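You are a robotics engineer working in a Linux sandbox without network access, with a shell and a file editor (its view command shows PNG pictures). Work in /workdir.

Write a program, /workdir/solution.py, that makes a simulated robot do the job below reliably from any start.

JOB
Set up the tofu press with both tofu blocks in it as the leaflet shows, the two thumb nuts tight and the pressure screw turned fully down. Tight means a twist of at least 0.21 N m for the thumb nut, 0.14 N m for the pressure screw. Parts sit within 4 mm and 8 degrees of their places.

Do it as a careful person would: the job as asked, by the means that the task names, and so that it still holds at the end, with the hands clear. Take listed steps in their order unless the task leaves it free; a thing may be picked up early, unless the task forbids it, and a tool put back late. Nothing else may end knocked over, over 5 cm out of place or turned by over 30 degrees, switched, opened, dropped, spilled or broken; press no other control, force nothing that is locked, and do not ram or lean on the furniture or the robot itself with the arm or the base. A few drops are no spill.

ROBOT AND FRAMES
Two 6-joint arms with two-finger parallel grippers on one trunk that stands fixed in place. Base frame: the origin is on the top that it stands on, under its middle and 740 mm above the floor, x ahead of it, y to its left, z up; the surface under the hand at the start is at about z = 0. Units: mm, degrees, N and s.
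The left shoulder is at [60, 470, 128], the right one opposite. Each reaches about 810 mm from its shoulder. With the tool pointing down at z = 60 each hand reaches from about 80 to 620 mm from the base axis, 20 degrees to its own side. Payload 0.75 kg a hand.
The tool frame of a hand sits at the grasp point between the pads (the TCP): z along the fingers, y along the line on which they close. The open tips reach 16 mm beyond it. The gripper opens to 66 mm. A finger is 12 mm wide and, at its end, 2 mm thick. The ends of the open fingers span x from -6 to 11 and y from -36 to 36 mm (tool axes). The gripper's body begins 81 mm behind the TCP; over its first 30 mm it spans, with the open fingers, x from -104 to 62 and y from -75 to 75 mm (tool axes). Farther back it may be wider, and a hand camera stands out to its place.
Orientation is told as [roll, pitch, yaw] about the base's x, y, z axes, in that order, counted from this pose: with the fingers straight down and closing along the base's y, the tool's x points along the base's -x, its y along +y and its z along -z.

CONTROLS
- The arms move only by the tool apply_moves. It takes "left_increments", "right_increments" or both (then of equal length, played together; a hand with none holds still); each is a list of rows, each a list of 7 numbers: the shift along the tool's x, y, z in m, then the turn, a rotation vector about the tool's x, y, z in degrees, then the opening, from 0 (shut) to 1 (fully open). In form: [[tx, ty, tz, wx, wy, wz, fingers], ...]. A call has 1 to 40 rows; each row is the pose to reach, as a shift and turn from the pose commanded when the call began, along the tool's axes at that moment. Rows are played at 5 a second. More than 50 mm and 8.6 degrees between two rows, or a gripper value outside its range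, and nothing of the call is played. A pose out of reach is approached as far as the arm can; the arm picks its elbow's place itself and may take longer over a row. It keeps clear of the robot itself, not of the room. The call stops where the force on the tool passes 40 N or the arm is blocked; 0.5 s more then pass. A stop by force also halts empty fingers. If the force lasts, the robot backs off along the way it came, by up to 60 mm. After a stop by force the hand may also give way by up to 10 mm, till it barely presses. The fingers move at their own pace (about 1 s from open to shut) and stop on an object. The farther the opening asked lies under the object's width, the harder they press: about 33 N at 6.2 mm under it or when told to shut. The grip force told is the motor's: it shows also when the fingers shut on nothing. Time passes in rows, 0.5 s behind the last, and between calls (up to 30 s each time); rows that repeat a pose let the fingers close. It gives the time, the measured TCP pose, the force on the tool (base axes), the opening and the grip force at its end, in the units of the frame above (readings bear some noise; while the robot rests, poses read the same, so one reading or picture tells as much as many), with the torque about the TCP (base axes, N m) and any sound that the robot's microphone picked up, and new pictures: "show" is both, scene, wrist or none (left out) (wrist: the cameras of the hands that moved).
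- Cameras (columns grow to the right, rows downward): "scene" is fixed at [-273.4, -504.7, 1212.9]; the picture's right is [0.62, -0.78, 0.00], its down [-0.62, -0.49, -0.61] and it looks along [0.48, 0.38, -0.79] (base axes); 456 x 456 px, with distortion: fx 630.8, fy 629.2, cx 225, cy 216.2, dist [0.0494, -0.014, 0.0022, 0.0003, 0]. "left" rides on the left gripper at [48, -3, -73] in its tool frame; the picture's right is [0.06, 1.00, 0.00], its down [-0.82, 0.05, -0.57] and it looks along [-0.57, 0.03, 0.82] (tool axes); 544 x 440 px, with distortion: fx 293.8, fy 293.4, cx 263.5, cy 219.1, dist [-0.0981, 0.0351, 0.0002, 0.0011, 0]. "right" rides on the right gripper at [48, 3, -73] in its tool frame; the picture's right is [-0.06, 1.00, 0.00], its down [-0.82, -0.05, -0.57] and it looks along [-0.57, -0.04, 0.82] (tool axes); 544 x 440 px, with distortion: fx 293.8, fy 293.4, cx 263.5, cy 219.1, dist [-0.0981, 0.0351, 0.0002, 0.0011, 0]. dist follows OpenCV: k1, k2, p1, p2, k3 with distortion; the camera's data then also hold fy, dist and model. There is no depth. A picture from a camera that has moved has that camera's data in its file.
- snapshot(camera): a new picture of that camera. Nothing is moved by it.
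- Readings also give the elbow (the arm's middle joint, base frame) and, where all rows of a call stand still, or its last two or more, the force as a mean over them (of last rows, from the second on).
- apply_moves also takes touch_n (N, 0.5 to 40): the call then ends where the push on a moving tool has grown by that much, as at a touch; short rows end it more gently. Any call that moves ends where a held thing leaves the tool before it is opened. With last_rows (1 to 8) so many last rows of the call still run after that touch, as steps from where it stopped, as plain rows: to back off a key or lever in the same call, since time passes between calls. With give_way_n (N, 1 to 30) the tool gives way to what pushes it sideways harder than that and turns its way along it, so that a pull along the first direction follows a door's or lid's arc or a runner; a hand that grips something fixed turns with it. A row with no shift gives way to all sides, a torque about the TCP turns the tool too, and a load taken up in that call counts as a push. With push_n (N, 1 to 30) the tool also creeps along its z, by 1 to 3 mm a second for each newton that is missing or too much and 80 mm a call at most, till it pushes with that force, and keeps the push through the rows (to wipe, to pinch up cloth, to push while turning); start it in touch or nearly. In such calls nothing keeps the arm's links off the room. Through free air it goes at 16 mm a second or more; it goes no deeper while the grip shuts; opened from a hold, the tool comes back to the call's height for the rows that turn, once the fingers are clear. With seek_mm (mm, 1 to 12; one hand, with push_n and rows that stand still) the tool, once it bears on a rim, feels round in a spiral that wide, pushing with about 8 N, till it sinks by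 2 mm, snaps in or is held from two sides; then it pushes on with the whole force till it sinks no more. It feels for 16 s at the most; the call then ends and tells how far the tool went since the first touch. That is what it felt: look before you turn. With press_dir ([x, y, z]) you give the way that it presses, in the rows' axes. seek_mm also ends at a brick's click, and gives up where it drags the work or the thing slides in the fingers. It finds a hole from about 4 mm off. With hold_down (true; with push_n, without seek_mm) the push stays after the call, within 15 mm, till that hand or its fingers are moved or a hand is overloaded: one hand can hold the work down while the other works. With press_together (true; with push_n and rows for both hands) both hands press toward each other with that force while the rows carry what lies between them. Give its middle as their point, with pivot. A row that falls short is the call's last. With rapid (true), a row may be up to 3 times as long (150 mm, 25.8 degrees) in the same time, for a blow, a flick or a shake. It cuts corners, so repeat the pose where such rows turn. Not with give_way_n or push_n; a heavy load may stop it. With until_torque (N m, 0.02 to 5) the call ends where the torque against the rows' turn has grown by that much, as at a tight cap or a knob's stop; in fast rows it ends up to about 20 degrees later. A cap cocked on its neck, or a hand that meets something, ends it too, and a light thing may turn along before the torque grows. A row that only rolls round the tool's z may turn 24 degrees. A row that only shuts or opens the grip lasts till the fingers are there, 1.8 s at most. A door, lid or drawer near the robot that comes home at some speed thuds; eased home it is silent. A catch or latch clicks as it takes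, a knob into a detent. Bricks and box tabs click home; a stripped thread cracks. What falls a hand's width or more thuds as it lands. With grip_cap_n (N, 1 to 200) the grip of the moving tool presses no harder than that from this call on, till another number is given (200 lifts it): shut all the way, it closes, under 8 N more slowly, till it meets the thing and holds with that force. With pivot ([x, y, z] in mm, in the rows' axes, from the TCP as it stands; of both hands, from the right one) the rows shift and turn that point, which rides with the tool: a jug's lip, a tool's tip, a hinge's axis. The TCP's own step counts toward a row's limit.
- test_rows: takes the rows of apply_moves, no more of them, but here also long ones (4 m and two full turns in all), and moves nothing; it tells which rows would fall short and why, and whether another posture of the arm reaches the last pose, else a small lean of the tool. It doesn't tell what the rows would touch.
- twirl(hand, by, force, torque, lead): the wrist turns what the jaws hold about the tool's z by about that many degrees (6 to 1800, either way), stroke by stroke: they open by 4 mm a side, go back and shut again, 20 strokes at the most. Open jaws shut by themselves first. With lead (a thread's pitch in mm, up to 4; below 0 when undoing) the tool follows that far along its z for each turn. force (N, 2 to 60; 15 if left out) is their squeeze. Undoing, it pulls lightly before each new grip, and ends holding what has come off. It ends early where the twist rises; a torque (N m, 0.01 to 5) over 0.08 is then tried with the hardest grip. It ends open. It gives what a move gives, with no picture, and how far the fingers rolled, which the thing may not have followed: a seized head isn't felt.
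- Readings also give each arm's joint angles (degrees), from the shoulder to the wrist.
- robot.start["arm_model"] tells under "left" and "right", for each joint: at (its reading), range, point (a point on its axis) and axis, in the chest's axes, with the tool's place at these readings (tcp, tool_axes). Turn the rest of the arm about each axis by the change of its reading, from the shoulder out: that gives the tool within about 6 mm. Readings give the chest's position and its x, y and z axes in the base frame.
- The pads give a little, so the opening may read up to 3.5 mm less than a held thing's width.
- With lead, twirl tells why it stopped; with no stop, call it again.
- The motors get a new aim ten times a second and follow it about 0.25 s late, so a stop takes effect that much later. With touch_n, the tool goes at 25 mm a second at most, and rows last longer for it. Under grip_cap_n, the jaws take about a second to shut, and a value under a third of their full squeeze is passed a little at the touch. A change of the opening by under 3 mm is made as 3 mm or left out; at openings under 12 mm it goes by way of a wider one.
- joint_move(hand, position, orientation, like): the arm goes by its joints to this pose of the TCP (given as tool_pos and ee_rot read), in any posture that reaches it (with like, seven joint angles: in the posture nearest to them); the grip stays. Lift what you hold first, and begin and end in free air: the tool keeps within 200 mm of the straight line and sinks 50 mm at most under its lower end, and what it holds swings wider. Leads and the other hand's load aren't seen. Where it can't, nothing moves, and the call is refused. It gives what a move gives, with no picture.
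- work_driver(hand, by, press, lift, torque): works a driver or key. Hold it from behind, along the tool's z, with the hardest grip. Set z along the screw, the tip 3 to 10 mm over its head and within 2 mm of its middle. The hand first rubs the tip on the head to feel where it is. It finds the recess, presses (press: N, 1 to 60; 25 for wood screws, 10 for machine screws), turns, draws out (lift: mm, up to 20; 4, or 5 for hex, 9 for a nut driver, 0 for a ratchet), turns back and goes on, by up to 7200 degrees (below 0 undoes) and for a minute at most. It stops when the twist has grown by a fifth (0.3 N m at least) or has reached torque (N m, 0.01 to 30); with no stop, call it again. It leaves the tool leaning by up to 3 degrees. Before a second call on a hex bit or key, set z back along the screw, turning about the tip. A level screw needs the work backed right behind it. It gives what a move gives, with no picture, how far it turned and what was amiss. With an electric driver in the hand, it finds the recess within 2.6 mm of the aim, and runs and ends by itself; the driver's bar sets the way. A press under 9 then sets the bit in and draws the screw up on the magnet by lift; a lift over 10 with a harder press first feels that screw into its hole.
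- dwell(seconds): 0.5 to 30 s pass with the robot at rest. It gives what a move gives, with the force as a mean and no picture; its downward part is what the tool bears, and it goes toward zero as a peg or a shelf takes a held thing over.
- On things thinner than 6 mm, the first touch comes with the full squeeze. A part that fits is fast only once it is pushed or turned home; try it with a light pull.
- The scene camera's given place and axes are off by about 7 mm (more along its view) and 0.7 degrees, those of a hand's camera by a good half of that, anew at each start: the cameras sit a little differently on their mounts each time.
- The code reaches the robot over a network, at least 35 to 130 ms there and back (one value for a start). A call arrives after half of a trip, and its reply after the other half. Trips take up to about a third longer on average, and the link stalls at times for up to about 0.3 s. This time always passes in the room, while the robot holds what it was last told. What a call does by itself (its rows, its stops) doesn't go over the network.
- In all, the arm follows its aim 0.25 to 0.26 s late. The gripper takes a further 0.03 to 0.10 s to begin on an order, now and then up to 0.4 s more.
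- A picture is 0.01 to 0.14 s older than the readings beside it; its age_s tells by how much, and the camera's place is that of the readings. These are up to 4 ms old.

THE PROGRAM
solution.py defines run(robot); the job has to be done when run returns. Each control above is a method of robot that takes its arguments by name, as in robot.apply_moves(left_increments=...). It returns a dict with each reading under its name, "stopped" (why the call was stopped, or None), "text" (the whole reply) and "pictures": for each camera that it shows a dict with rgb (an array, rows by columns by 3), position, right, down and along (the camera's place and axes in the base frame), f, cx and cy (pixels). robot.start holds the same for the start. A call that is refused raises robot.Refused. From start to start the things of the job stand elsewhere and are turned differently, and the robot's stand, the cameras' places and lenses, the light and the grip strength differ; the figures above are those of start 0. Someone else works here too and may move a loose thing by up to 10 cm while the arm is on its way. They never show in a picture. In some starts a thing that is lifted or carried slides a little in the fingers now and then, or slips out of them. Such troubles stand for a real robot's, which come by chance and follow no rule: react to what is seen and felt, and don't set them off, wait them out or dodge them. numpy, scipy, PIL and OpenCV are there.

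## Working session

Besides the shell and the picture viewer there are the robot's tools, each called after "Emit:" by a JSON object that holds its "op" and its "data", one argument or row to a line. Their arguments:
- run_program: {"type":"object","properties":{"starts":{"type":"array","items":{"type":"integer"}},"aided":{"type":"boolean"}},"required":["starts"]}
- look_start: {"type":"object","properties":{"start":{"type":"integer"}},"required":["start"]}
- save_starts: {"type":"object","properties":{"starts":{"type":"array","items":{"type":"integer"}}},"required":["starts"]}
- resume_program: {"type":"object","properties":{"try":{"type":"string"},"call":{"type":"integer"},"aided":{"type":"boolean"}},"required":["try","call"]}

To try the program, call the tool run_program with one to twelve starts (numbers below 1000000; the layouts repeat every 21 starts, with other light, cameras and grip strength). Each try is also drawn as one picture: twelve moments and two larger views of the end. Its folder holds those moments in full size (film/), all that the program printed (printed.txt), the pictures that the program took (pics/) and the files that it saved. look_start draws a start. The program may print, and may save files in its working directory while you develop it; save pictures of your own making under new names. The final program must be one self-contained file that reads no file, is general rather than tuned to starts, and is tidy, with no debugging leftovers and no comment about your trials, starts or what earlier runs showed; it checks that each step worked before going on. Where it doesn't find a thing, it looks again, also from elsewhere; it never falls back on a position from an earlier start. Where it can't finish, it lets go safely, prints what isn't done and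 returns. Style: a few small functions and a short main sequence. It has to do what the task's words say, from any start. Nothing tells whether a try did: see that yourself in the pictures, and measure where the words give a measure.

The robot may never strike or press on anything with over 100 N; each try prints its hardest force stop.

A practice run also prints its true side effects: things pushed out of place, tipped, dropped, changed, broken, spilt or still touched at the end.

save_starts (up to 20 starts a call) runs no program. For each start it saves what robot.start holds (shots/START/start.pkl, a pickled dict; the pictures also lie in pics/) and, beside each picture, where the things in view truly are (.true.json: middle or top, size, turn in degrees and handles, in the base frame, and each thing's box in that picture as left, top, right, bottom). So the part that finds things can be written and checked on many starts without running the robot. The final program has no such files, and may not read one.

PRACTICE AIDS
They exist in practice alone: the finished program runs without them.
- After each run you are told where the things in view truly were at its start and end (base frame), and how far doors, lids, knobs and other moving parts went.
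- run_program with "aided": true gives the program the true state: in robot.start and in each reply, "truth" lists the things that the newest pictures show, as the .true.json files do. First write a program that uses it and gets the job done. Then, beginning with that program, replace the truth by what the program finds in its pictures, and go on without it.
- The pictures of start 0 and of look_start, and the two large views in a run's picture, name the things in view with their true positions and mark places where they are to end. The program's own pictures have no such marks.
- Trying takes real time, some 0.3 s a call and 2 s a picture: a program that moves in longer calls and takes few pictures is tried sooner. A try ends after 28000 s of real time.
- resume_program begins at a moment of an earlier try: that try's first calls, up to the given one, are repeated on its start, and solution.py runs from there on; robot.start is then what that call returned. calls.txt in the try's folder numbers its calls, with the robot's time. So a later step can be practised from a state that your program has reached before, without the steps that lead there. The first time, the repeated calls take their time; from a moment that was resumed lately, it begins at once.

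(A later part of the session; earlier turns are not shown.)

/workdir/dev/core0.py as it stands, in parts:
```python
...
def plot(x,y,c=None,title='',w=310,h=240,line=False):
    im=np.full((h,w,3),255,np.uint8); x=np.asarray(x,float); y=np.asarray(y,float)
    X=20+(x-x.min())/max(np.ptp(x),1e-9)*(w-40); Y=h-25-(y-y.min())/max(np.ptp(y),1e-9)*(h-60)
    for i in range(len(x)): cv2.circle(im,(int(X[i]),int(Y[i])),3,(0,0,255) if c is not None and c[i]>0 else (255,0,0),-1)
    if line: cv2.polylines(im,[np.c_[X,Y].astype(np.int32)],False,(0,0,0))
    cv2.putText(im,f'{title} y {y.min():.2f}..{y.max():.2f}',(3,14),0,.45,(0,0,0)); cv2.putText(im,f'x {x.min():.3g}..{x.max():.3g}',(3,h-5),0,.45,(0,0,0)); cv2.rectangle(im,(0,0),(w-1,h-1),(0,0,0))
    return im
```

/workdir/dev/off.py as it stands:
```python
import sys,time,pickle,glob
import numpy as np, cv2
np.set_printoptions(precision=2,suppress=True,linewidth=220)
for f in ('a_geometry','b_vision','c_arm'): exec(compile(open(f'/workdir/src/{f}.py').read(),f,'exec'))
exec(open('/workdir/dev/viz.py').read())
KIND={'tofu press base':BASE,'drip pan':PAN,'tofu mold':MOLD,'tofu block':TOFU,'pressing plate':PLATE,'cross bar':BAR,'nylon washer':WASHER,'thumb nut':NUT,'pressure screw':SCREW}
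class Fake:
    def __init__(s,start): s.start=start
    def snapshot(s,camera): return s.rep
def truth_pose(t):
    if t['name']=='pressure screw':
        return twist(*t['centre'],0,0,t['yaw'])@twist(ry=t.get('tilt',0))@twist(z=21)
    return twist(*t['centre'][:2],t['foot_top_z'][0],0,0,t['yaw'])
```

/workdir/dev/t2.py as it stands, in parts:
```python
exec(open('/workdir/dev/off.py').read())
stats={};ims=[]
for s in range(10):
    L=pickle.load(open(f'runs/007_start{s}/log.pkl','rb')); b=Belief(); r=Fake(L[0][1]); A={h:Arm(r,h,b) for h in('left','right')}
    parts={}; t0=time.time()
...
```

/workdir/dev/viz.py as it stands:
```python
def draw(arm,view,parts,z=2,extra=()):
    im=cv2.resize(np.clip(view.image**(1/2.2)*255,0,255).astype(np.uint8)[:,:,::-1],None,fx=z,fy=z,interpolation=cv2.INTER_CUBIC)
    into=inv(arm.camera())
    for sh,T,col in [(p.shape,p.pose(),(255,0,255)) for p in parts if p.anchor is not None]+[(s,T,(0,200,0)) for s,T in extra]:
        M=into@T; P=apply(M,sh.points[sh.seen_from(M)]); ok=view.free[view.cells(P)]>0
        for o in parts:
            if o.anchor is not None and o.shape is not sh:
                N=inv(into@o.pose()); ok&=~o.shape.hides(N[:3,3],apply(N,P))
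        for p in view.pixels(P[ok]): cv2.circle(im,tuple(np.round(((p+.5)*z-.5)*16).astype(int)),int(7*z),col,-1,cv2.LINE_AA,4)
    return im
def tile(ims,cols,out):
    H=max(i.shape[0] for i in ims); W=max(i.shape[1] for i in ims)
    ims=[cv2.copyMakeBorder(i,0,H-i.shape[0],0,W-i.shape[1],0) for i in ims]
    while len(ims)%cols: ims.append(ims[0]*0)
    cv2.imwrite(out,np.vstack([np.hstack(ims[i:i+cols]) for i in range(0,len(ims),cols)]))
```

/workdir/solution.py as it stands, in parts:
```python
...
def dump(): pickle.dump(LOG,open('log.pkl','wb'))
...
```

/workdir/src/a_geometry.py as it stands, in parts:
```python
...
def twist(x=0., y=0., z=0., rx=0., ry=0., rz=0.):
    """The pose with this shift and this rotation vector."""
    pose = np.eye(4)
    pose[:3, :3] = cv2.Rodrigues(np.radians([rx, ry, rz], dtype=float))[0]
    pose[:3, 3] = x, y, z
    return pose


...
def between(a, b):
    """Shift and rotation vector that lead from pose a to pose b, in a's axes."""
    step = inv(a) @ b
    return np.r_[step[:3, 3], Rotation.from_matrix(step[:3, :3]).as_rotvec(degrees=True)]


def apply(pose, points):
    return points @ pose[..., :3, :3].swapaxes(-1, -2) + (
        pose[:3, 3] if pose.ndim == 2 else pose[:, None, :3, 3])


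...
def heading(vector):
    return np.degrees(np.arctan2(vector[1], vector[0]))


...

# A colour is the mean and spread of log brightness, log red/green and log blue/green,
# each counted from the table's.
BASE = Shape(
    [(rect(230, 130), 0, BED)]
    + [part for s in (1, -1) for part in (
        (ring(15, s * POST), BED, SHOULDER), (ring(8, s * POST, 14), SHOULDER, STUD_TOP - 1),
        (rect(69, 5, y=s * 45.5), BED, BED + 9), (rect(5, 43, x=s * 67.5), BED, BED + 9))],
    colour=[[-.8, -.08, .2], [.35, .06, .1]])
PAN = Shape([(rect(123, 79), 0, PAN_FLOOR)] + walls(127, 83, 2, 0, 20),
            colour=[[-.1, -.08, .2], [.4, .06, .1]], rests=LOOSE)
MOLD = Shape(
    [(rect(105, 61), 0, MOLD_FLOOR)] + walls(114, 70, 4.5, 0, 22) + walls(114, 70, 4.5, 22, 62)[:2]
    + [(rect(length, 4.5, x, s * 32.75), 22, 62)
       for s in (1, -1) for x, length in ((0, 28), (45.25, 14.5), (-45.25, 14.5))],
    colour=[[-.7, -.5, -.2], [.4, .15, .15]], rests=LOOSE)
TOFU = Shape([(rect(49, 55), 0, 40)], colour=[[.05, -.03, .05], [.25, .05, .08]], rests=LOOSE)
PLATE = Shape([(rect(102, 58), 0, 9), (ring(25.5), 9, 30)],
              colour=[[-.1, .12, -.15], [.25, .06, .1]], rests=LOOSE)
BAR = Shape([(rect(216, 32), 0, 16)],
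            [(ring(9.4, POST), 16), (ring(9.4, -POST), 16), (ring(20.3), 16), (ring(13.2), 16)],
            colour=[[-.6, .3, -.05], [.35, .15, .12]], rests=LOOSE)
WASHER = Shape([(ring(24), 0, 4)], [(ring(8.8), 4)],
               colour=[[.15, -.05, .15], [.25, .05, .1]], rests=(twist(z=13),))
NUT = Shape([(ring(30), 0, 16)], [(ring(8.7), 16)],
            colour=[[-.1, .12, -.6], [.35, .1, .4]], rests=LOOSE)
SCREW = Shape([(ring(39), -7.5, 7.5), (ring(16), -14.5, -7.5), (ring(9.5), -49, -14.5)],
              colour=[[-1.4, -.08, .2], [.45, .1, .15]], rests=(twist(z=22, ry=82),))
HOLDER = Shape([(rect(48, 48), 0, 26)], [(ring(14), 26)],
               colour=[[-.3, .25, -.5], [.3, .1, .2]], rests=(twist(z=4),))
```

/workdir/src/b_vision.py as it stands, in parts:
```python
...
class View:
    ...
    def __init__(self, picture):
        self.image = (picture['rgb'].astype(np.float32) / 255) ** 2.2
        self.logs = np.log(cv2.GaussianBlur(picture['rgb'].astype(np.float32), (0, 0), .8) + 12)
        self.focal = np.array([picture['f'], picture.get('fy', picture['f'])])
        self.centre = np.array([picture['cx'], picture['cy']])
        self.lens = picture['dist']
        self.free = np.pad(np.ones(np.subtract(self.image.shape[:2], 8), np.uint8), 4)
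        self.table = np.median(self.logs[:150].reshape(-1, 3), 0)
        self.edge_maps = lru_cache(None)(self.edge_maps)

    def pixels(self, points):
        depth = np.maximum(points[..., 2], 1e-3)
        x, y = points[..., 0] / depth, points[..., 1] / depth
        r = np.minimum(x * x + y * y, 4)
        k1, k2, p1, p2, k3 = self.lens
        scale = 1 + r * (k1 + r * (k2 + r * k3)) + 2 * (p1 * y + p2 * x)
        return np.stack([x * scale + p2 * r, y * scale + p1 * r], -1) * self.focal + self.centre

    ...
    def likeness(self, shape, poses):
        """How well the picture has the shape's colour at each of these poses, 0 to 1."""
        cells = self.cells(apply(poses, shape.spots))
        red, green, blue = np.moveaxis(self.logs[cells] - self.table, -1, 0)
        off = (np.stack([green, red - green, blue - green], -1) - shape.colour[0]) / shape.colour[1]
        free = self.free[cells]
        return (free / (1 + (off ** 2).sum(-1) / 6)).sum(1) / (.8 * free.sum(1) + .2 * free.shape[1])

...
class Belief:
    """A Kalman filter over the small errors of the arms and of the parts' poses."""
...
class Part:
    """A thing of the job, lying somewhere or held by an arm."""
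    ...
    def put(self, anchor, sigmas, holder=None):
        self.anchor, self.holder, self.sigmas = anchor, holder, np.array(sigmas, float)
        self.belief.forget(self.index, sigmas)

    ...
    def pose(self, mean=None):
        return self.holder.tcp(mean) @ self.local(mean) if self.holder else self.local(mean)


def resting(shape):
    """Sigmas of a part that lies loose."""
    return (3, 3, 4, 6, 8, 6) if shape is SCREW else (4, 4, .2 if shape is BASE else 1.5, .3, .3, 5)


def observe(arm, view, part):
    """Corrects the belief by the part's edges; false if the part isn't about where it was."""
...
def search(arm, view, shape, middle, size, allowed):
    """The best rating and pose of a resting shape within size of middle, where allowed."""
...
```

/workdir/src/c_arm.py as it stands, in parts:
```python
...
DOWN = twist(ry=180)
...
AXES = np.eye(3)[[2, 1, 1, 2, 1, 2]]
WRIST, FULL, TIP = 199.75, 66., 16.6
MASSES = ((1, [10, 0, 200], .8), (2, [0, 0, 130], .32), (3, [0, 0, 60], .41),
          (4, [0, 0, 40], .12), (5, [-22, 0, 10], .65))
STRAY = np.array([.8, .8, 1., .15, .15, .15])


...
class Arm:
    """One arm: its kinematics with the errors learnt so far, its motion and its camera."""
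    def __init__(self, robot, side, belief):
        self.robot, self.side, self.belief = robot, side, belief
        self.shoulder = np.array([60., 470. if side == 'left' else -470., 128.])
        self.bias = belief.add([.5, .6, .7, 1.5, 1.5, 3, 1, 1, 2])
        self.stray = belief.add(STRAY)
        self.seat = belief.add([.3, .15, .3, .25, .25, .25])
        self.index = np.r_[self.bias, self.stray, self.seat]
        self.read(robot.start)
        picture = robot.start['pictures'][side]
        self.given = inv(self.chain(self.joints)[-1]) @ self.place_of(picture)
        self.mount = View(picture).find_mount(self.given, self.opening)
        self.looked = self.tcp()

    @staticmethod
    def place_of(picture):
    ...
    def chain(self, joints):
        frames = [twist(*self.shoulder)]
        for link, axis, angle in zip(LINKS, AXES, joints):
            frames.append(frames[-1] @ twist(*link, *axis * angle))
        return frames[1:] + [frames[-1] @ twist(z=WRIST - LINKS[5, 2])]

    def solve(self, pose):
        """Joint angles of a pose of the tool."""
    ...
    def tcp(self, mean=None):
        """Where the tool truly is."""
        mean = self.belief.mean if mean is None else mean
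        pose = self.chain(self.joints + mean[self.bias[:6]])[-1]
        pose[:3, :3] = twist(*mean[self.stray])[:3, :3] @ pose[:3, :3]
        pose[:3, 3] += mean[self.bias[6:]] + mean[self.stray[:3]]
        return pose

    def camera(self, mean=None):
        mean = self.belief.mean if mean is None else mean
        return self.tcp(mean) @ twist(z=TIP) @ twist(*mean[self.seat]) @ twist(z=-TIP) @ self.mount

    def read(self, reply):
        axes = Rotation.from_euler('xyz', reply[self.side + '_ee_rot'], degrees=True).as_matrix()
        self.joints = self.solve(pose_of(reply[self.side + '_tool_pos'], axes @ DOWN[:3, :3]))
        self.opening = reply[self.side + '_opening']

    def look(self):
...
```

View /workdir/dev/m1.png

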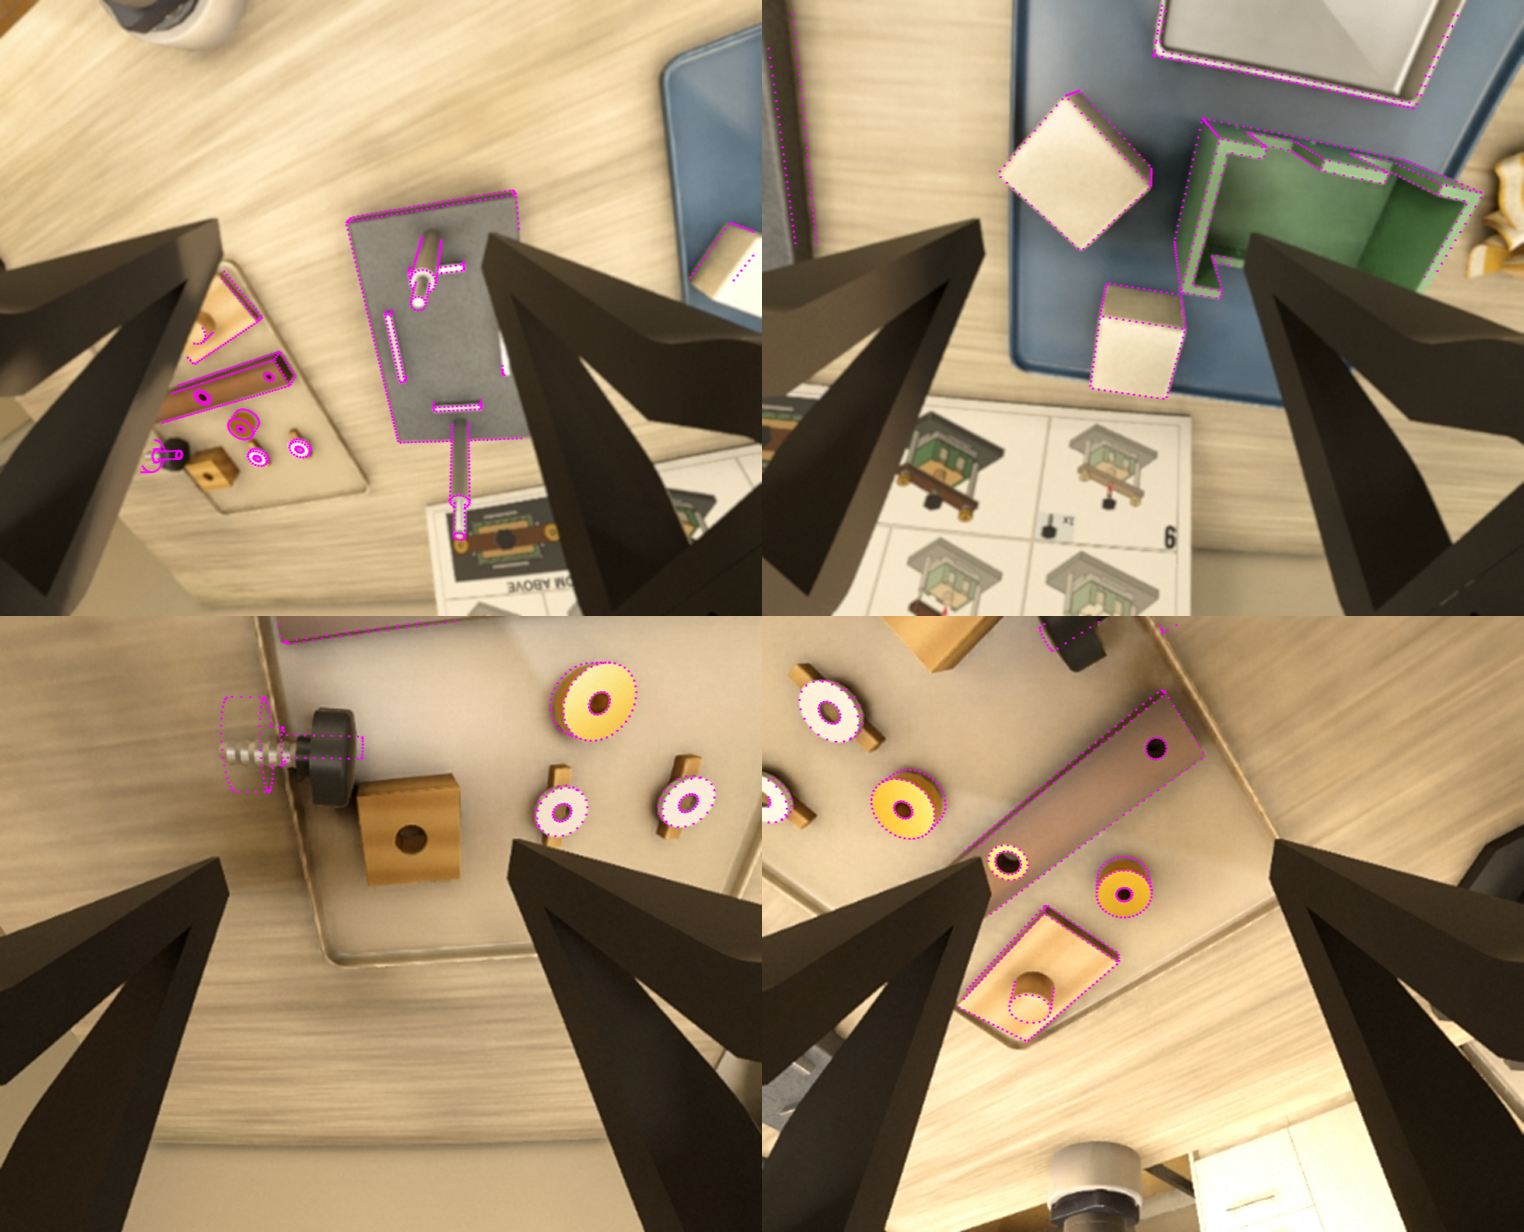

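```bash
cd /workdir; python3 - <<'E'
import re
s=open('src/a_geometry.py').read()
new=iter(["[[4.84, .01, -.03], [.2, .05, .06]]","[[5.44, .02, -.04], [.25, .04, .05]]","[[4.94, -.2, -.23], [.3, .07, .1]]","[[5.5, .03, -.1], [.15, .04, .06]]",
"[[5.22, .17, -.31], [.25, .04, .07]]","[[4.76, .23, -.28], [.25, .08, .13]]","[[5.4, .03, -.07], [.25, .04, .06]]","[[5., .21, -.9], [.35, .11, .35]]","[[4., .05, -.1], [.35, .08, .12]]","[[4.9, .28, -.65], [.3, .07, .15]]"])
s=re.sub(r"colour=\[\[.*?\]\]",lambda m:"colour="+next(new),s)
s=s.replace("""# A colour is the mean and spread of log brightness, log red/green and log blue/green,
# each counted from the table's.""","# A colour is the mean and the spread of log green, log red/green and log blue/green.")
open('src/a_geometry.py','w').write(s)
s=open('src/b_vision.py').read()
s=s.replace("        self.table = np.median(self.logs[:150].reshape(-1, 3), 0)\n","").replace("self.logs[cells] - self.table","self.logs[cells]")
open('src/b_vision.py','w').write(s)
s=open('dev/off.py').read()
s=s.replace("twist(ry=t.get('tilt',0))","twist(ry=-t.get('tilt',0))")
open('dev/off.py','w').write(s)
E
cat > dev/t3.py <<'E'
exec(open('/workdir/dev/off.py').read())
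stats={};ims=[];res={};cols={}
for s in range(10):
    L=pickle.load(open(f'runs/007_start{s}/log.pkl','rb')); b=Belief(); r=Fake(L[0][1]); A={h:Arm(r,h,b) for h in('left','right')}
    base=Part(b,'base',BASE); t0=time.time(); n=0
    for tag,rep,cmd,last in L:
        if not tag.startswith('snap'): continue
        h=tag.split()[1]; r.rep=rep; a=A[h]; v=a.look(); n+=1
        todo=[BASE] if n in(1,2,7,8) else [PAN,MOLD,TOFU] if h=='left' else [PLATE,BAR,WASHER,NUT,SCREW,HOLDER]
        for sh in todo:
            mid={True:(340,300),False:(340,-270)}[h=='left'] if sh is not BASE else (300,30)
            t1=time.time(); rating,T=search(a,v,sh,np.array(mid),260 if sh is not BASE else 160,lambda g: g[:,0]>0); t1=time.time()-t1
            name=([k for k in KIND if KIND[k] is sh]+['holder'])[0]
            tr=[truth_pose(t) for t in L[0][1]['truth']+rep['truth'] if t['name']==name]
            good=any(norm((T-U)[:2,3])<22 and (sh in(NUT,WASHER) or abs((heading(T[:,2 if sh is SCREW else 0])-heading(U[:,2 if sh is SCREW else 0])+(180 if sh is SCREW else 90))%(360 if sh is SCREW else 180)-(180 if sh is SCREW else 90))<12) for U in tr)
            if sh is HOLDER: good=rating>.72
            vis=max([v.free[v.cells(apply(inv(a.camera())@U,sh.points))].mean() for U in tr]+[0])
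            p=base if sh is BASE else Part(b,name,sh); ok=False
            if sh is BASE and base.anchor is not None: ok=observe(a,v,p)
            elif good:
                p.put(T,resting(sh)); ok=observe(a,v,p)
            res.setdefault(name,[]).append((good,rating,vis,t1,s,n))
            if ok:
                cells=v.cells(apply(inv(a.camera())@p.pose(),sh.spots)); f=v.free[cells]>0
                if f.sum()>6: c=np.median(v.logs[cells][f],0); cols.setdefault(name,[]).append([c[1],c[0]-c[1],c[2]-c[1],*p.quality[:4]])
                if sh in(SCREW,HOLDER) and n>10:
                    uv=v.pixels(apply(inv(a.camera()),p.pose()[:3,3]-(15*p.pose()[:3,2] if sh is SCREW else 0)))
                    ims.append(cv2.getRectSubPix(draw(a,v,[p],2),(260,260),tuple(map(float,uv*2))))
            if sh is not BASE: b.parts.remove(p)
for k,v in res.items():
    v=np.array(v); g=v[:,0]>0
    print(k,'good',g.sum(),np.percentile(v[g,1],[0,10,50]),'wrong top',np.sort(v[~g,1])[-4:],'missed',[(int(x[4]),int(x[5]),round(float(x[1]),2)) for x in v[~g&(v[:,2]>.75)]],'t %.1f'%v[:,3].max())
    c=np.array(cols[k]); print('     ',c.mean(0),c.std(0)[:3],c.min(0)[3:])
tile(ims[:24],6,'dev/m1.png')
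E
python3 dev/t3.py
```

```text
Still running in the background as job /tmp/bash_jobs.1000/bcccbb5bfe40 (pid 1997).
```

View /workdir/dev/m1.png

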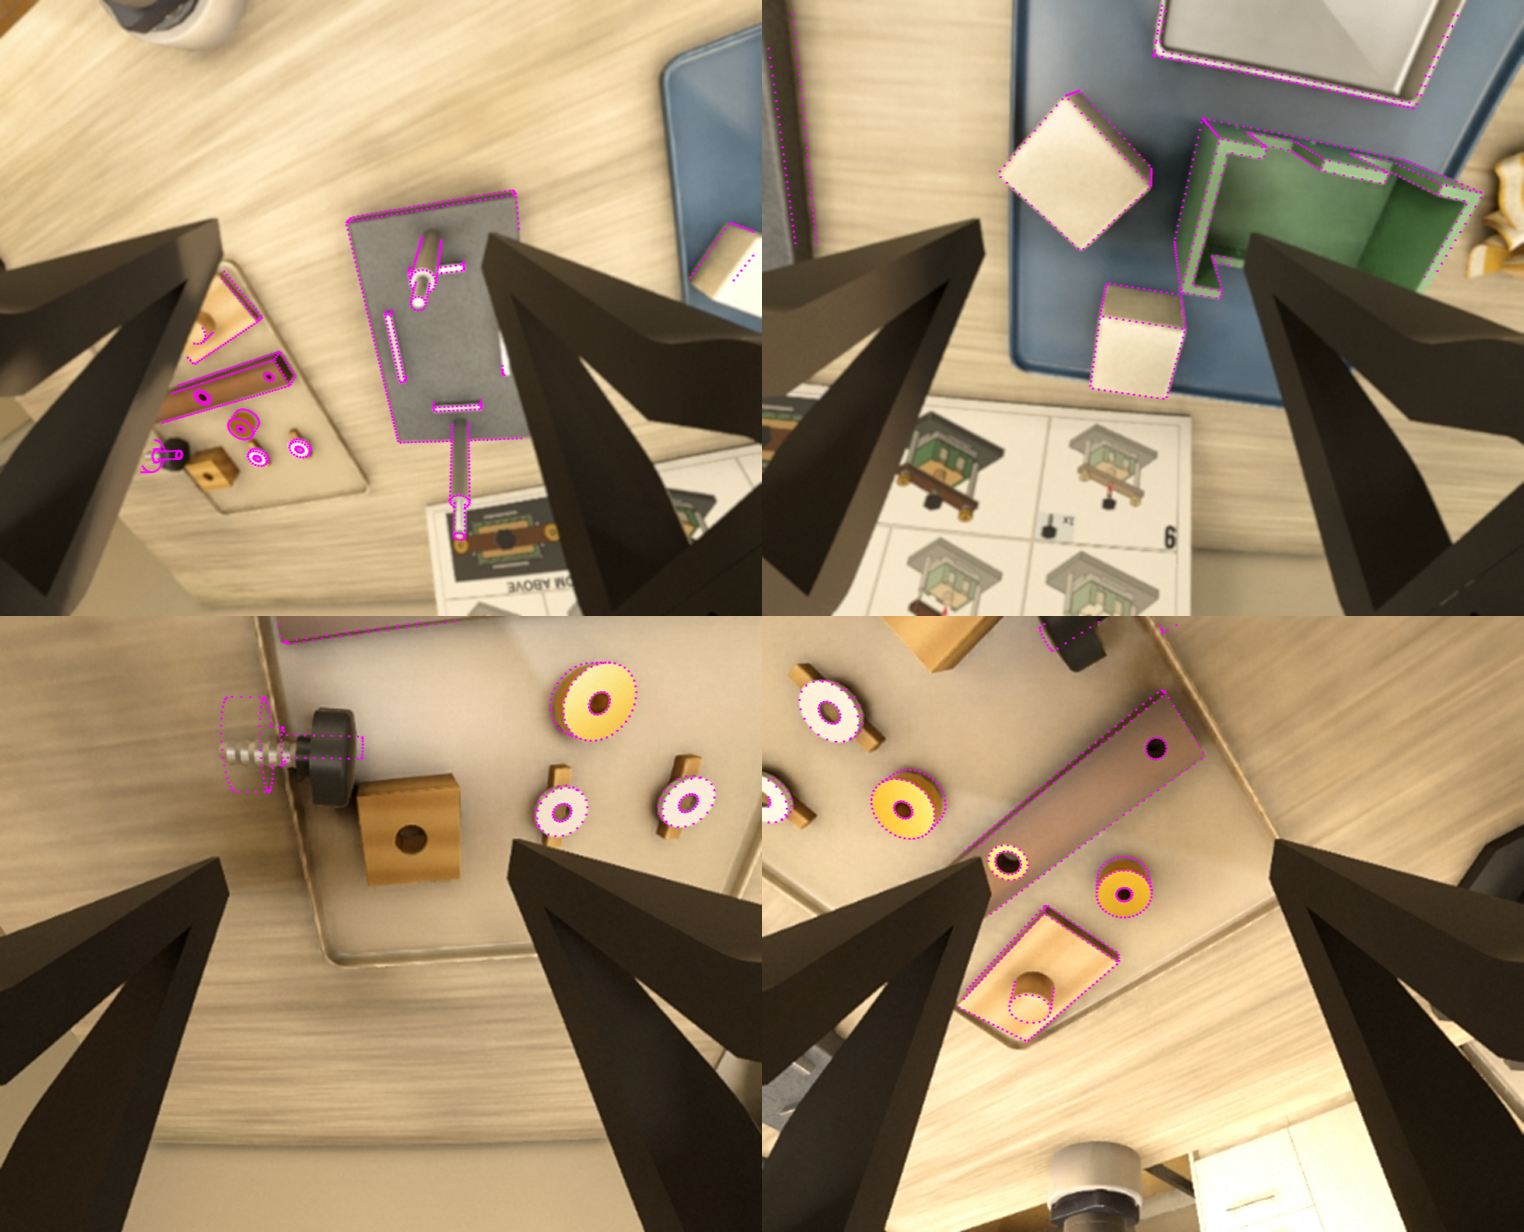

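```bash
cat /tmp/bash_jobs.1000/bcccbb5bfe40/stdout /tmp/bash_jobs.1000/bcccbb5bfe40/stderr | cut -c1-400
```

```text
tofu press base good 35 [0.57 0.6  0.72] wrong top [0.7  0.72 0.74 0.78] missed [(5, 7, 0.72), (6, 1, 0.78), (9, 7, 0.7)] t 0.6
      [ 4.84  0.01 -0.03  0.77  0.76  0.7   0.88] [0.09 0.04 0.04] [0.63 0.61 0.52 0.79]
drip pan good 34 [0.65 0.73 0.85] wrong top [0.6  0.63 0.63 0.67] missed [] t 1.3
      [ 5.45  0.02 -0.04  0.86  0.86  0.82  0.88] [0.15 0.02 0.03] [0.74 0.74 0.58 0.72]
tofu mold good 40 [0.49 0.77 0.84] wrong top [] missed [] t 1.0
      [ 4.93 -0.2  -0.23  0.83  0.83  0.78  0.93] [0.16 0.04 0.06] [0.67 0.68 0.52 0.79]
tofu block good 36 [0.7  0.78 0.87] wrong top [0.46 0.51 0.52 0.85] missed [(5, 3, 0.85)] t 3.7
      [ 5.53  0.02 -0.09  0.86  0.86  0.85  0.88] [0.05 0.02 0.03] [0.72 0.7  0.61 0.61]
pressing plate good 27 [0.66 0.69 0.82] wrong top [0.54 0.55 0.57 0.57] missed [] t 2.0
      [ 5.22  0.16 -0.3   0.81  0.81  0.76  0.94] [0.15 0.03 0.05] [0.66 0.66 0.43 0.84]
cross bar good 31 [0.72 0.77 0.85] wrong top [0.48 0.5  0.51 0.51] missed [] t 0.7
      [ 4.76  0.22 -0.27  0.84  0.84  0.69  0.98] [0.18 0.06 0.11] [0.68 0.72 0.52 0.91]
nylon washer good 39 [0.69 0.89 0.93] wrong top [0.49] missed [] t 0.6
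      [ 5.44  0.03 -0.06  0.92  0.91  0.87  0.94] [0.11 0.02 0.03] [0.69 0.63 0.59 0.78]
thumb nut good 32 [0.71 0.85 0.9 ] wrong top [0.6  0.61 0.63 0.65] missed [] t 0.7
      [ 4.97  0.24 -1.    0.9   0.9   0.83  0.88] [0.24 0.07 0.21] [0.71 0.71 0.41 0.75]
pressure screw good 24 [0.61 0.72 0.77] wrong top [0.75 0.76 0.79 0.85] missed [(6, 9, 0.75), (6, 10, 0.69), (6, 11, 0.76), (9, 9, 0.85), (9, 12, 0.79)] t 10.9
      [ 4.03  0.09 -0.16  0.76  0.76  0.76  0.75] [0.25 0.06 0.07] [0.61 0.58 0.47 0.56]
holder good 29 [0.77 0.79 0.85] wrong top [0.51 0.52 0.56 0.7 ] missed [] t 4.7
      [ 4.91  0.26 -0.58  0.85  0.86  0.79  0.77] [0.2  0.04 0.07] [0.77 0.77 0.6  0.61]
```

View /workdir/dev/m1.png

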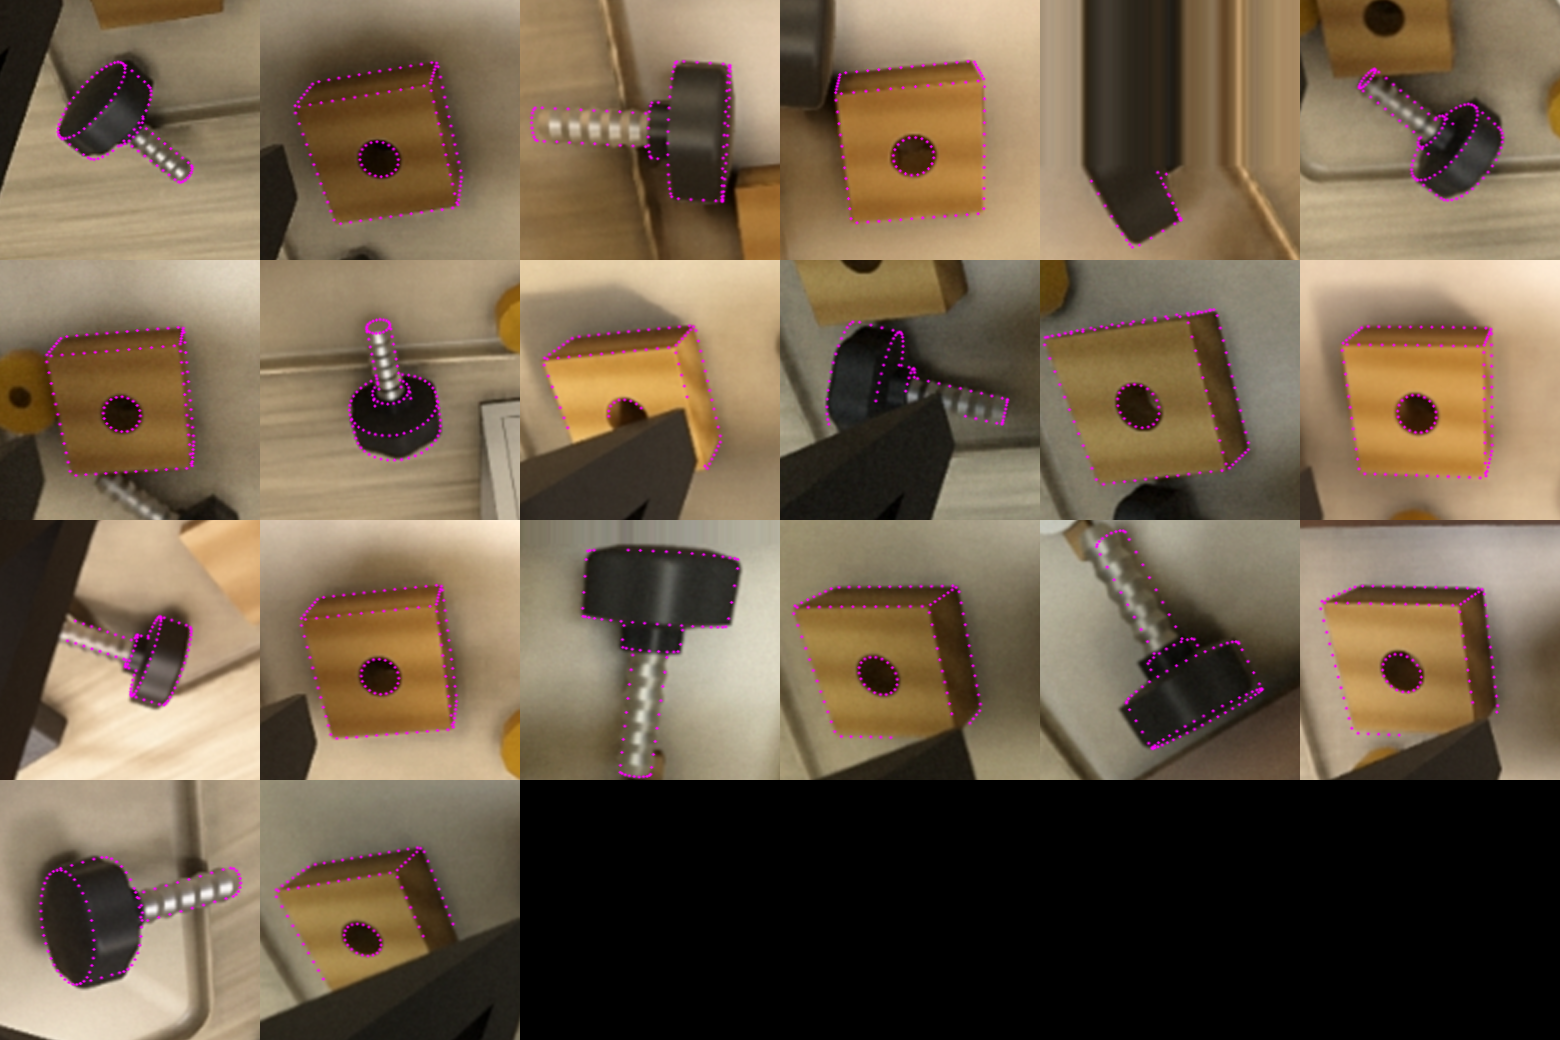

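```bash
cd /workdir; python3 - <<'E'
s=open('src/c_arm.py').read()
s=s.replace("""STRAY = np.array([.8, .8, 1., .15, .15, .15])
""","""LIMITS = np.array([[-170, -100, 8, -165, 12, -168], [170, 66, 172, 165, 122, 168]])
GIVE = np.array([.49, .16, .25, .5, .3, 1.])
FRICTION = np.array([.2, .5, .36, .07, .08, .3])
STILL = np.array([.015, .02, .025, .05, .04, .08])
STRAY = np.array([.8, .8, 1., .15, .15, .15])


class Failed(Exception):
    \"\"\"A step didn't work out.\"\"\"
""")
s=s.replace("""        self.looked = self.tcp()

    @static""","""        self.looked, self.ways, self.held = self.tcp(), np.zeros(6), None
        self.command, self.grip = self.lead(self.joints), FULL

    @static""")
s+='''    def aim(self, goal):
        """The joint readings at which the tool is truly at goal."""
        mean, goal = self.belief.mean, goal.copy()
        goal[:3, 3] -= mean[self.bias[6:]] + mean[self.stray[:3]]
        goal[:3, :3] = twist(*mean[self.stray])[:3, :3].T @ goal[:3, :3]
        return self.solve(goal) - mean[self.bias[:6]]

    def reaches(self, goal, span=592):
        joints = self.aim(goal)
        return (norm(goal[:3, 3] - WRIST * goal[:3, 2] - self.shoulder) < span
                and (LIMITS[0] < joints).all() and (joints < LIMITS[1]).all())

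    def lead(self, joints, push=0.):
        """The command that holds these joint angles against weight and friction, pressing down by push."""
        frames, torque = self.chain(joints), np.zeros(6)
        loads = [(k, apply(frames[k], np.array(at, float)), 9.81 * mass) for k, at, mass in MASSES]
        for last, point, weight in loads + [(5, frames[-1][:3, 3], -push)]:
            for k, frame in enumerate(frames[:last + 1]):
                torque[k] += np.cross(point - frame[:3, 3], [0, 0, weight / 1000]) @ frame[:3, :3] @ AXES[k]
        return joints + GIVE * torque + FRICTION * self.ways

    def line(self, start, end, step):
        """Joint angles along a straight line of the tool that starts and ends gently."""
        a, b = self.chain(start)[-1], self.chain(end)[-1]
        turns = [self.chain(start + (end - start) * s)[-1] for s in np.linspace(0, 1, 7)]
        turn = max(norm(between(one, two)[3:]) for one, two in zip(turns, turns[1:])) * 6
        rows = int(1 + 1.5 * max(norm(between(a, b)[:3]) / step, turn / 7))
        path = []
        for s in np.linspace(0, 1, rows + 1)[1:]:
            s = s * s * (3 - 2 * s)
            pose = self.chain(start + (end - start) * s)[-1]
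            pose[:3, 3] = a[:3, 3] + (b - a)[:3, 3] * s
            path.append(self.solve(pose))
        return path

    def note(self, reply):
        self.read(reply)
        if reply['stopped']:
            self.command = self.lead(self.joints)
        return reply

    def play(self, commands, **options):
        for first in range(0, len(commands), 40):
            origin, rows = self.chain(self.command)[-1], commands[first:first + 40]
            steps = [between(origin, self.chain(row)[-1]) / [1000, 1000, 1000, 1, 1, 1] for row in rows]
            self.command = rows[-1]
            reply = self.note(self.robot.apply_moves(**{self.side + '_increments': [
                [*map(float, step), float(self.grip / FULL)] for step in steps]}, **options))
            if reply['stopped'] and not options:
                raise Failed(f'the {self.side} arm was stopped: {reply["stopped"]}')
        return reply

    def move(self, *goals, step=40., free=True, push=0., extra=0.):
        """Moves through the goals; free says that the tool touches nothing as it starts."""
        if free:
            self.command = self.lead(self.joints)
        path, commands = [self.joints], []
        for goal in goals:
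            path += self.line(path[-1], self.aim(goal), step)
        last = self.joints
        for count, joints in enumerate(path[1:], 1):
            moves = abs(joints - last) > STILL
            self.ways, last = np.where(moves, np.sign(joints - last), self.ways), np.where(moves, joints, last)
            commands.append(self.lead(last, push) + extra)
        return self.play(commands + commands[-1:])

    def miss(self, goal):
        off = between(goal, self.tcp())
        return max(norm(off[:2]), abs(off[2]) / 2, norm(off[3:]))

    def settle(self, goal, within=.5, step=20.):
        for _ in range(8):
            if self.miss(goal) < within:
                return True
            self.move(goal, step=step)
        return self.miss(goal) < 2 * within

    def fingers(self, opening, **options):
        self.grip = float(np.clip(opening, 0, FULL))
        return self.play([self.command] * 2, **options)

'''
open('src/c_arm.py','w').write(s)
E
cat > dev/e1.py <<'E'
def run(robot):
    np.set_printoptions(precision=2,suppress=True,linewidth=200)
    b=Belief(); a=Arm(robot,'right',b); l=Arm(robot,'left',b)
    l.move(twist(250,420,260)@DOWN)
    rng=np.random.default_rng(0); import pickle; log=[]
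    def mv(g,**k):
        q0=a.joints; w0=a.ways.copy(); a.move(g,**k); log.append((q0,w0,a.aim(g),a.ways.copy(),a.joints))
    for c,yaw in(((330,-10,165),60),((148,-10,165),80),((420,-250,60),30)):
        g=twist(*c,rz=yaw)@DOWN; mv(twist(z=40)@g)
        for k in range(4):
            g=twist(*(c+rng.normal(size=3)*[3,3,1]+[0,0,8]),rz=yaw+rng.normal())@DOWN; out=[]
            for i in range(7):
                mv(g,step=20); out.append(a.miss(g))
                if out[-1]<.25: break
            g=twist(z=-6)@g; mv(g,step=3); e1=(a.tcp()-g)[:3,3]
            g=twist(z=-4)@g; mv(g,step=3); e2=(a.tcp()-g)[:3,3]
            a.read(robot.dwell(seconds=2))
            print(np.array(out),'down',e1,e2,'later',(a.tcp()-g)[:3,3])
        mv(twist(z=60)@g)
    pickle.dump(log,open('log.pkl','wb'))
E
cat src/a_geometry.py src/b_vision.py src/c_arm.py dev/e1.py > solution.py
```

```text
(no output)
```

Emit:
{"op": "run_program", "data": {
  "starts": [0],
  "aided": true
}}

```text
start 0: the program ran to its end; ended at 163 s after 123 calls; force stops 0; side effects: none; picture: runs/008_start0/film.png
truly, at the start (base frame, mm): tofu press base middle [290.0, 47.0, 71.0], turned -14.0 degrees; drip pan middle [257.0, 359.0, 14.0], turned 81.0 degrees; tofu mold middle [366.0, 327.0, 35.0], turned -90.0 degrees; tofu block middle [461.0, 372.0, 24.0], turned -90.0 degrees; tofu block middle [471.0, 295.0, 24.0], turned -139.0 degrees; pressing plate middle [263.0, -250.0, 19.0], turned -90.0 degrees; cross bar middle [333.0, -250.0, 12.0], turned -90.0 degrees; nylon washer middle [431.0, -180.0, 15.0], turned -90.0 degrees; nylon washer middle [431.0, -240.0, 15.0], turned -90.0 degrees; thumb nut middle [497.0, -170.0, 12.0], turned 57.0 degrees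; thumb nut middle [385.0, -218.0, 12.0], turned 11.0 degrees; pressure screw middle [513.0, -337.0, 24.0], turned 29.0 degrees; blue prep tray middle [358.0, 317.0, 6.0], turned -90.0 degrees; beige prep tray middle [366.0, -250.0, 15.0], turned -90.0 degrees; tofu press leaflet middle [641.0, -15.0, 133.0], turned -91.0 degrees; napkin middle [322.0, 564.0, 17.0], its own corners [[263.0, 627.0, 1.0], [244.0, 487.0, 1.0], [401.0, 498.0, 1.0], [384.0, 644.0, 1.0]], 25% lying open
truly, at the end (base frame, mm): tofu press base middle [290.0, 47.0, 71.0], turned -14.0 degrees; drip pan middle [257.0, 359.0, 14.0], turned 81.0 degrees; tofu mold middle [366.0, 327.0, 35.0], turned -90.0 degrees; tofu block middle [461.0, 372.0, 24.0], turned -90.0 degrees; tofu block middle [471.0, 295.0, 24.0], turned -139.0 degrees; pressing plate middle [263.0, -250.0, 19.0], turned -90.0 degrees; cross bar middle [333.0, -250.0, 12.0], turned -90.0 degrees; nylon washer middle [431.0, -180.0, 15.0], turned -90.0 degrees; nylon washer middle [431.0, -240.0, 15.0], turned -90.0 degrees; thumb nut middle [497.0, -170.0, 12.0], turned 57.0 degrees; thumb nut middle [385.0, -218.0, 12.0], turned 11.0 degrees; pressure screw middle [513.0, -337.0, 24.0], turned 29.0 degrees; beige prep tray middle [366.0, -250.0, 15.0], turned -90.0 degrees; napkin middle [322.0, 564.0, 17.0], its own corners [[263.0, 627.0, 1.0], [244.0, 487.0, 1.0], [401.0, 498.0, 1.0], [384.0, 644.0, 1.0]], 25% lying open; blue prep tray middle [358.0, 317.0, 6.0], turned -90.0 degrees; tofu press leaflet middle [641.0, -15.0, 133.0], turned -91.0 degrees
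[2.17 0.94 0.82 1.12 1.06 0.78 0.72] down [1.22 0.7  2.26] [ 0.02 -0.5  -1.44] later [-0.28 -0.6  -1.14]
[2.15 1.3  0.7  1.25 1.9  1.33 1.9 ] down [-0.19 -0.58 -0.5 ] [ 0.21  0.22 -1.5 ] later [ 0.21  0.02 -1.3 ]
[1.89 0.71 0.59 0.89 1.76 0.42 0.71] down [ 0.31  0.2  -1.68] [ 0.21  0.4  -0.48] later [-0.09  0.3  -0.18]
[0.77 0.87 0.82 2.33 1.68 0.81 1.22] down [ 0.48  0.26 -0.45] [ 0.38  0.26 -0.25] later [ 0.08  0.26 -0.05]
[1.17 0.68 0.49 0.67 0.73 0.41 0.94] down [ 0.33  0.15 -1.31] [0.23 0.05 0.39] later [ 0.13 -0.15 -0.11]
[1.58 0.79 0.47 0.82 0.43 0.66 0.61] down [ 0.49  0.   -0.23] [-0.51  0.2   1.57] later [-0.41  0.    1.07]
[1.28 0.61 1.31 1.02 0.3  0.47 0.72] down [ 0.09  0.32 -1.56] [0.19 0.22 2.24] later [-0.01  0.12  2.24]
[1.75 0.77 0.46 0.47 0.59 1.25 1.58] down [-0.13  1.14  2.11] [ 0.47  0.24 -2.19] later [ 0.27  0.04 -2.59]
[1.68 0.66 0.56 0.39 0.54 0.64 0.9 ] down [ 0.38 -0.72  0.79] [-0.32  0.38  0.49] later [-0.62  0.28 -0.01]
[1.59 2.02 1.5  1.01 0.88 0.69 1.08] down [0.56 1.19 2.42] [-0.44 -0.31 -0.68] later [-0.64 -0.51 -1.08]
[1.25 0.6  0.54 0.77 1.62 1.71 1.69] down [0.28 1.46 1.25] [ 0.98 -0.94  0.05] later [ 0.68 -1.24 -0.45]
[1.82 0.26 0.17] down [ 1.01 -0.56  2.64] [ 0.51 -1.06 -0.56] later [ 0.31 -1.06 -0.86]
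```

```bash
cd /workdir; cat > dev/a1.py <<'E'
import sys; sys.path.insert(0,'dev')
from core0 import *
L=np.array(pickle.load(open('runs/008_start0/log.pkl','rb'))); q0,w0,g,w1,q1=L.transpose(1,0,2)
ims=[]
for j in range(6):
    d=(g-q0)[:,j]*w1[:,j]; a=(q1-q0)[:,j]*w1[:,j]; rev=w0[:,j]!=w1[:,j]; k=abs(d)<(1.2 if j else .5)
    ims.append(plot(d[k],a[k],rev[k],f'j{j} achieved vs asked (red=reversal)',500,400))
    print(j,'rev',np.mean((a-d)[rev&k]).round(3),np.std((a-d)[rev&k]).round(3),'same',np.mean((a-d)[~rev&k]).round(3),np.std((a-d)[~rev&k]).round(3))
tile(ims,3,'dev/m1.png')
np.set_printoptions(precision=3)
for i in range(1,22): print((g-q0)[i,:3],(q1-q0)[i,:3],w1[i,:3])
E
python3 dev/a1.py
```

```text
0 rev -0.03 0.082 same 0.01 0.066
1 rev -0.209 0.131 same -0.032 0.162
2 rev 0.059 0.302 same 0.125 0.247
3 rev -0.004 0.126 same 0.099 0.152
4 rev 0.084 0.256 same 0.109 0.275
5 rev 0.092 0.163 same 0.078 0.165
[ 0.012 -3.717 12.871] [ 0.034 -3.546 13.407] [ 1. -1.  1.]
[-0.022 -0.171 -0.536] [-0.097 -0.083 -0.628] [-1. -1. -1.]
[ 0.075 -0.088  0.092] [-0.003 -0.143 -0.072] [ 1. -1.  1.]
[0.078 0.055 0.164] [ 0.198 -0.049  0.787] [1. 1. 1.]
[-0.121  0.104 -0.622] [-0.007  0.071 -0.769] [-1.  1. -1.]
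[-0.113  0.033  0.146] [-0.111 -0.032 -0.039] [-1.  1.  1.]
[-0.002  0.065  0.185] [-0.048 -0.061  0.692] [-1.  1.  1.]
[ 0.045 -0.25   1.333] [0.007 0.077 0.307] [ 1. -1.  1.]
[ 0.038 -0.537  2.174] [ 0.009 -0.631  2.62 ] [ 1. -1.  1.]
[ 0.271  0.902 -3.907] [ 0.136  0.541 -4.087] [ 1.  1. -1.]
[0.135 0.362 0.18 ] [0.177 0.086 1.183] [1. 1. 1.]
[-0.042  0.275 -1.003] [ 0.002  0.695 -2.034] [-1.  1. -1.]
[-0.044 -0.419  1.031] [-0.007 -0.042  0.602] [-1. -1.  1.]
[-0.037 -0.377  0.43 ] [-0.015 -0.184  0.818] [-1. -1.  1.]
[-0.023 -0.194 -0.389] [-0.069 -0.636 -0.093] [-1. -1. -1.]
[ 0.046  0.443 -0.296] [ 0.022  0.034 -0.291] [ 1.  1. -1.]
[0.024 0.019 1.862] [0.051 0.28  1.491] [1. 1. 1.]
[-0.027 -0.478  1.535] [-0.033 -0.201  1.327] [-1. -1.  1.]
[-0.202 -1.387  0.674] [-0.165 -1.075  0.846] [-1. -1.  1.]
[-0.037 -0.312 -0.173] [-0.02   0.005 -0.995] [-1. -1. -1.]
[-0.017 -0.317  0.822] [ 0.018 -0.446  0.932] [-1. -1.  1.]
```

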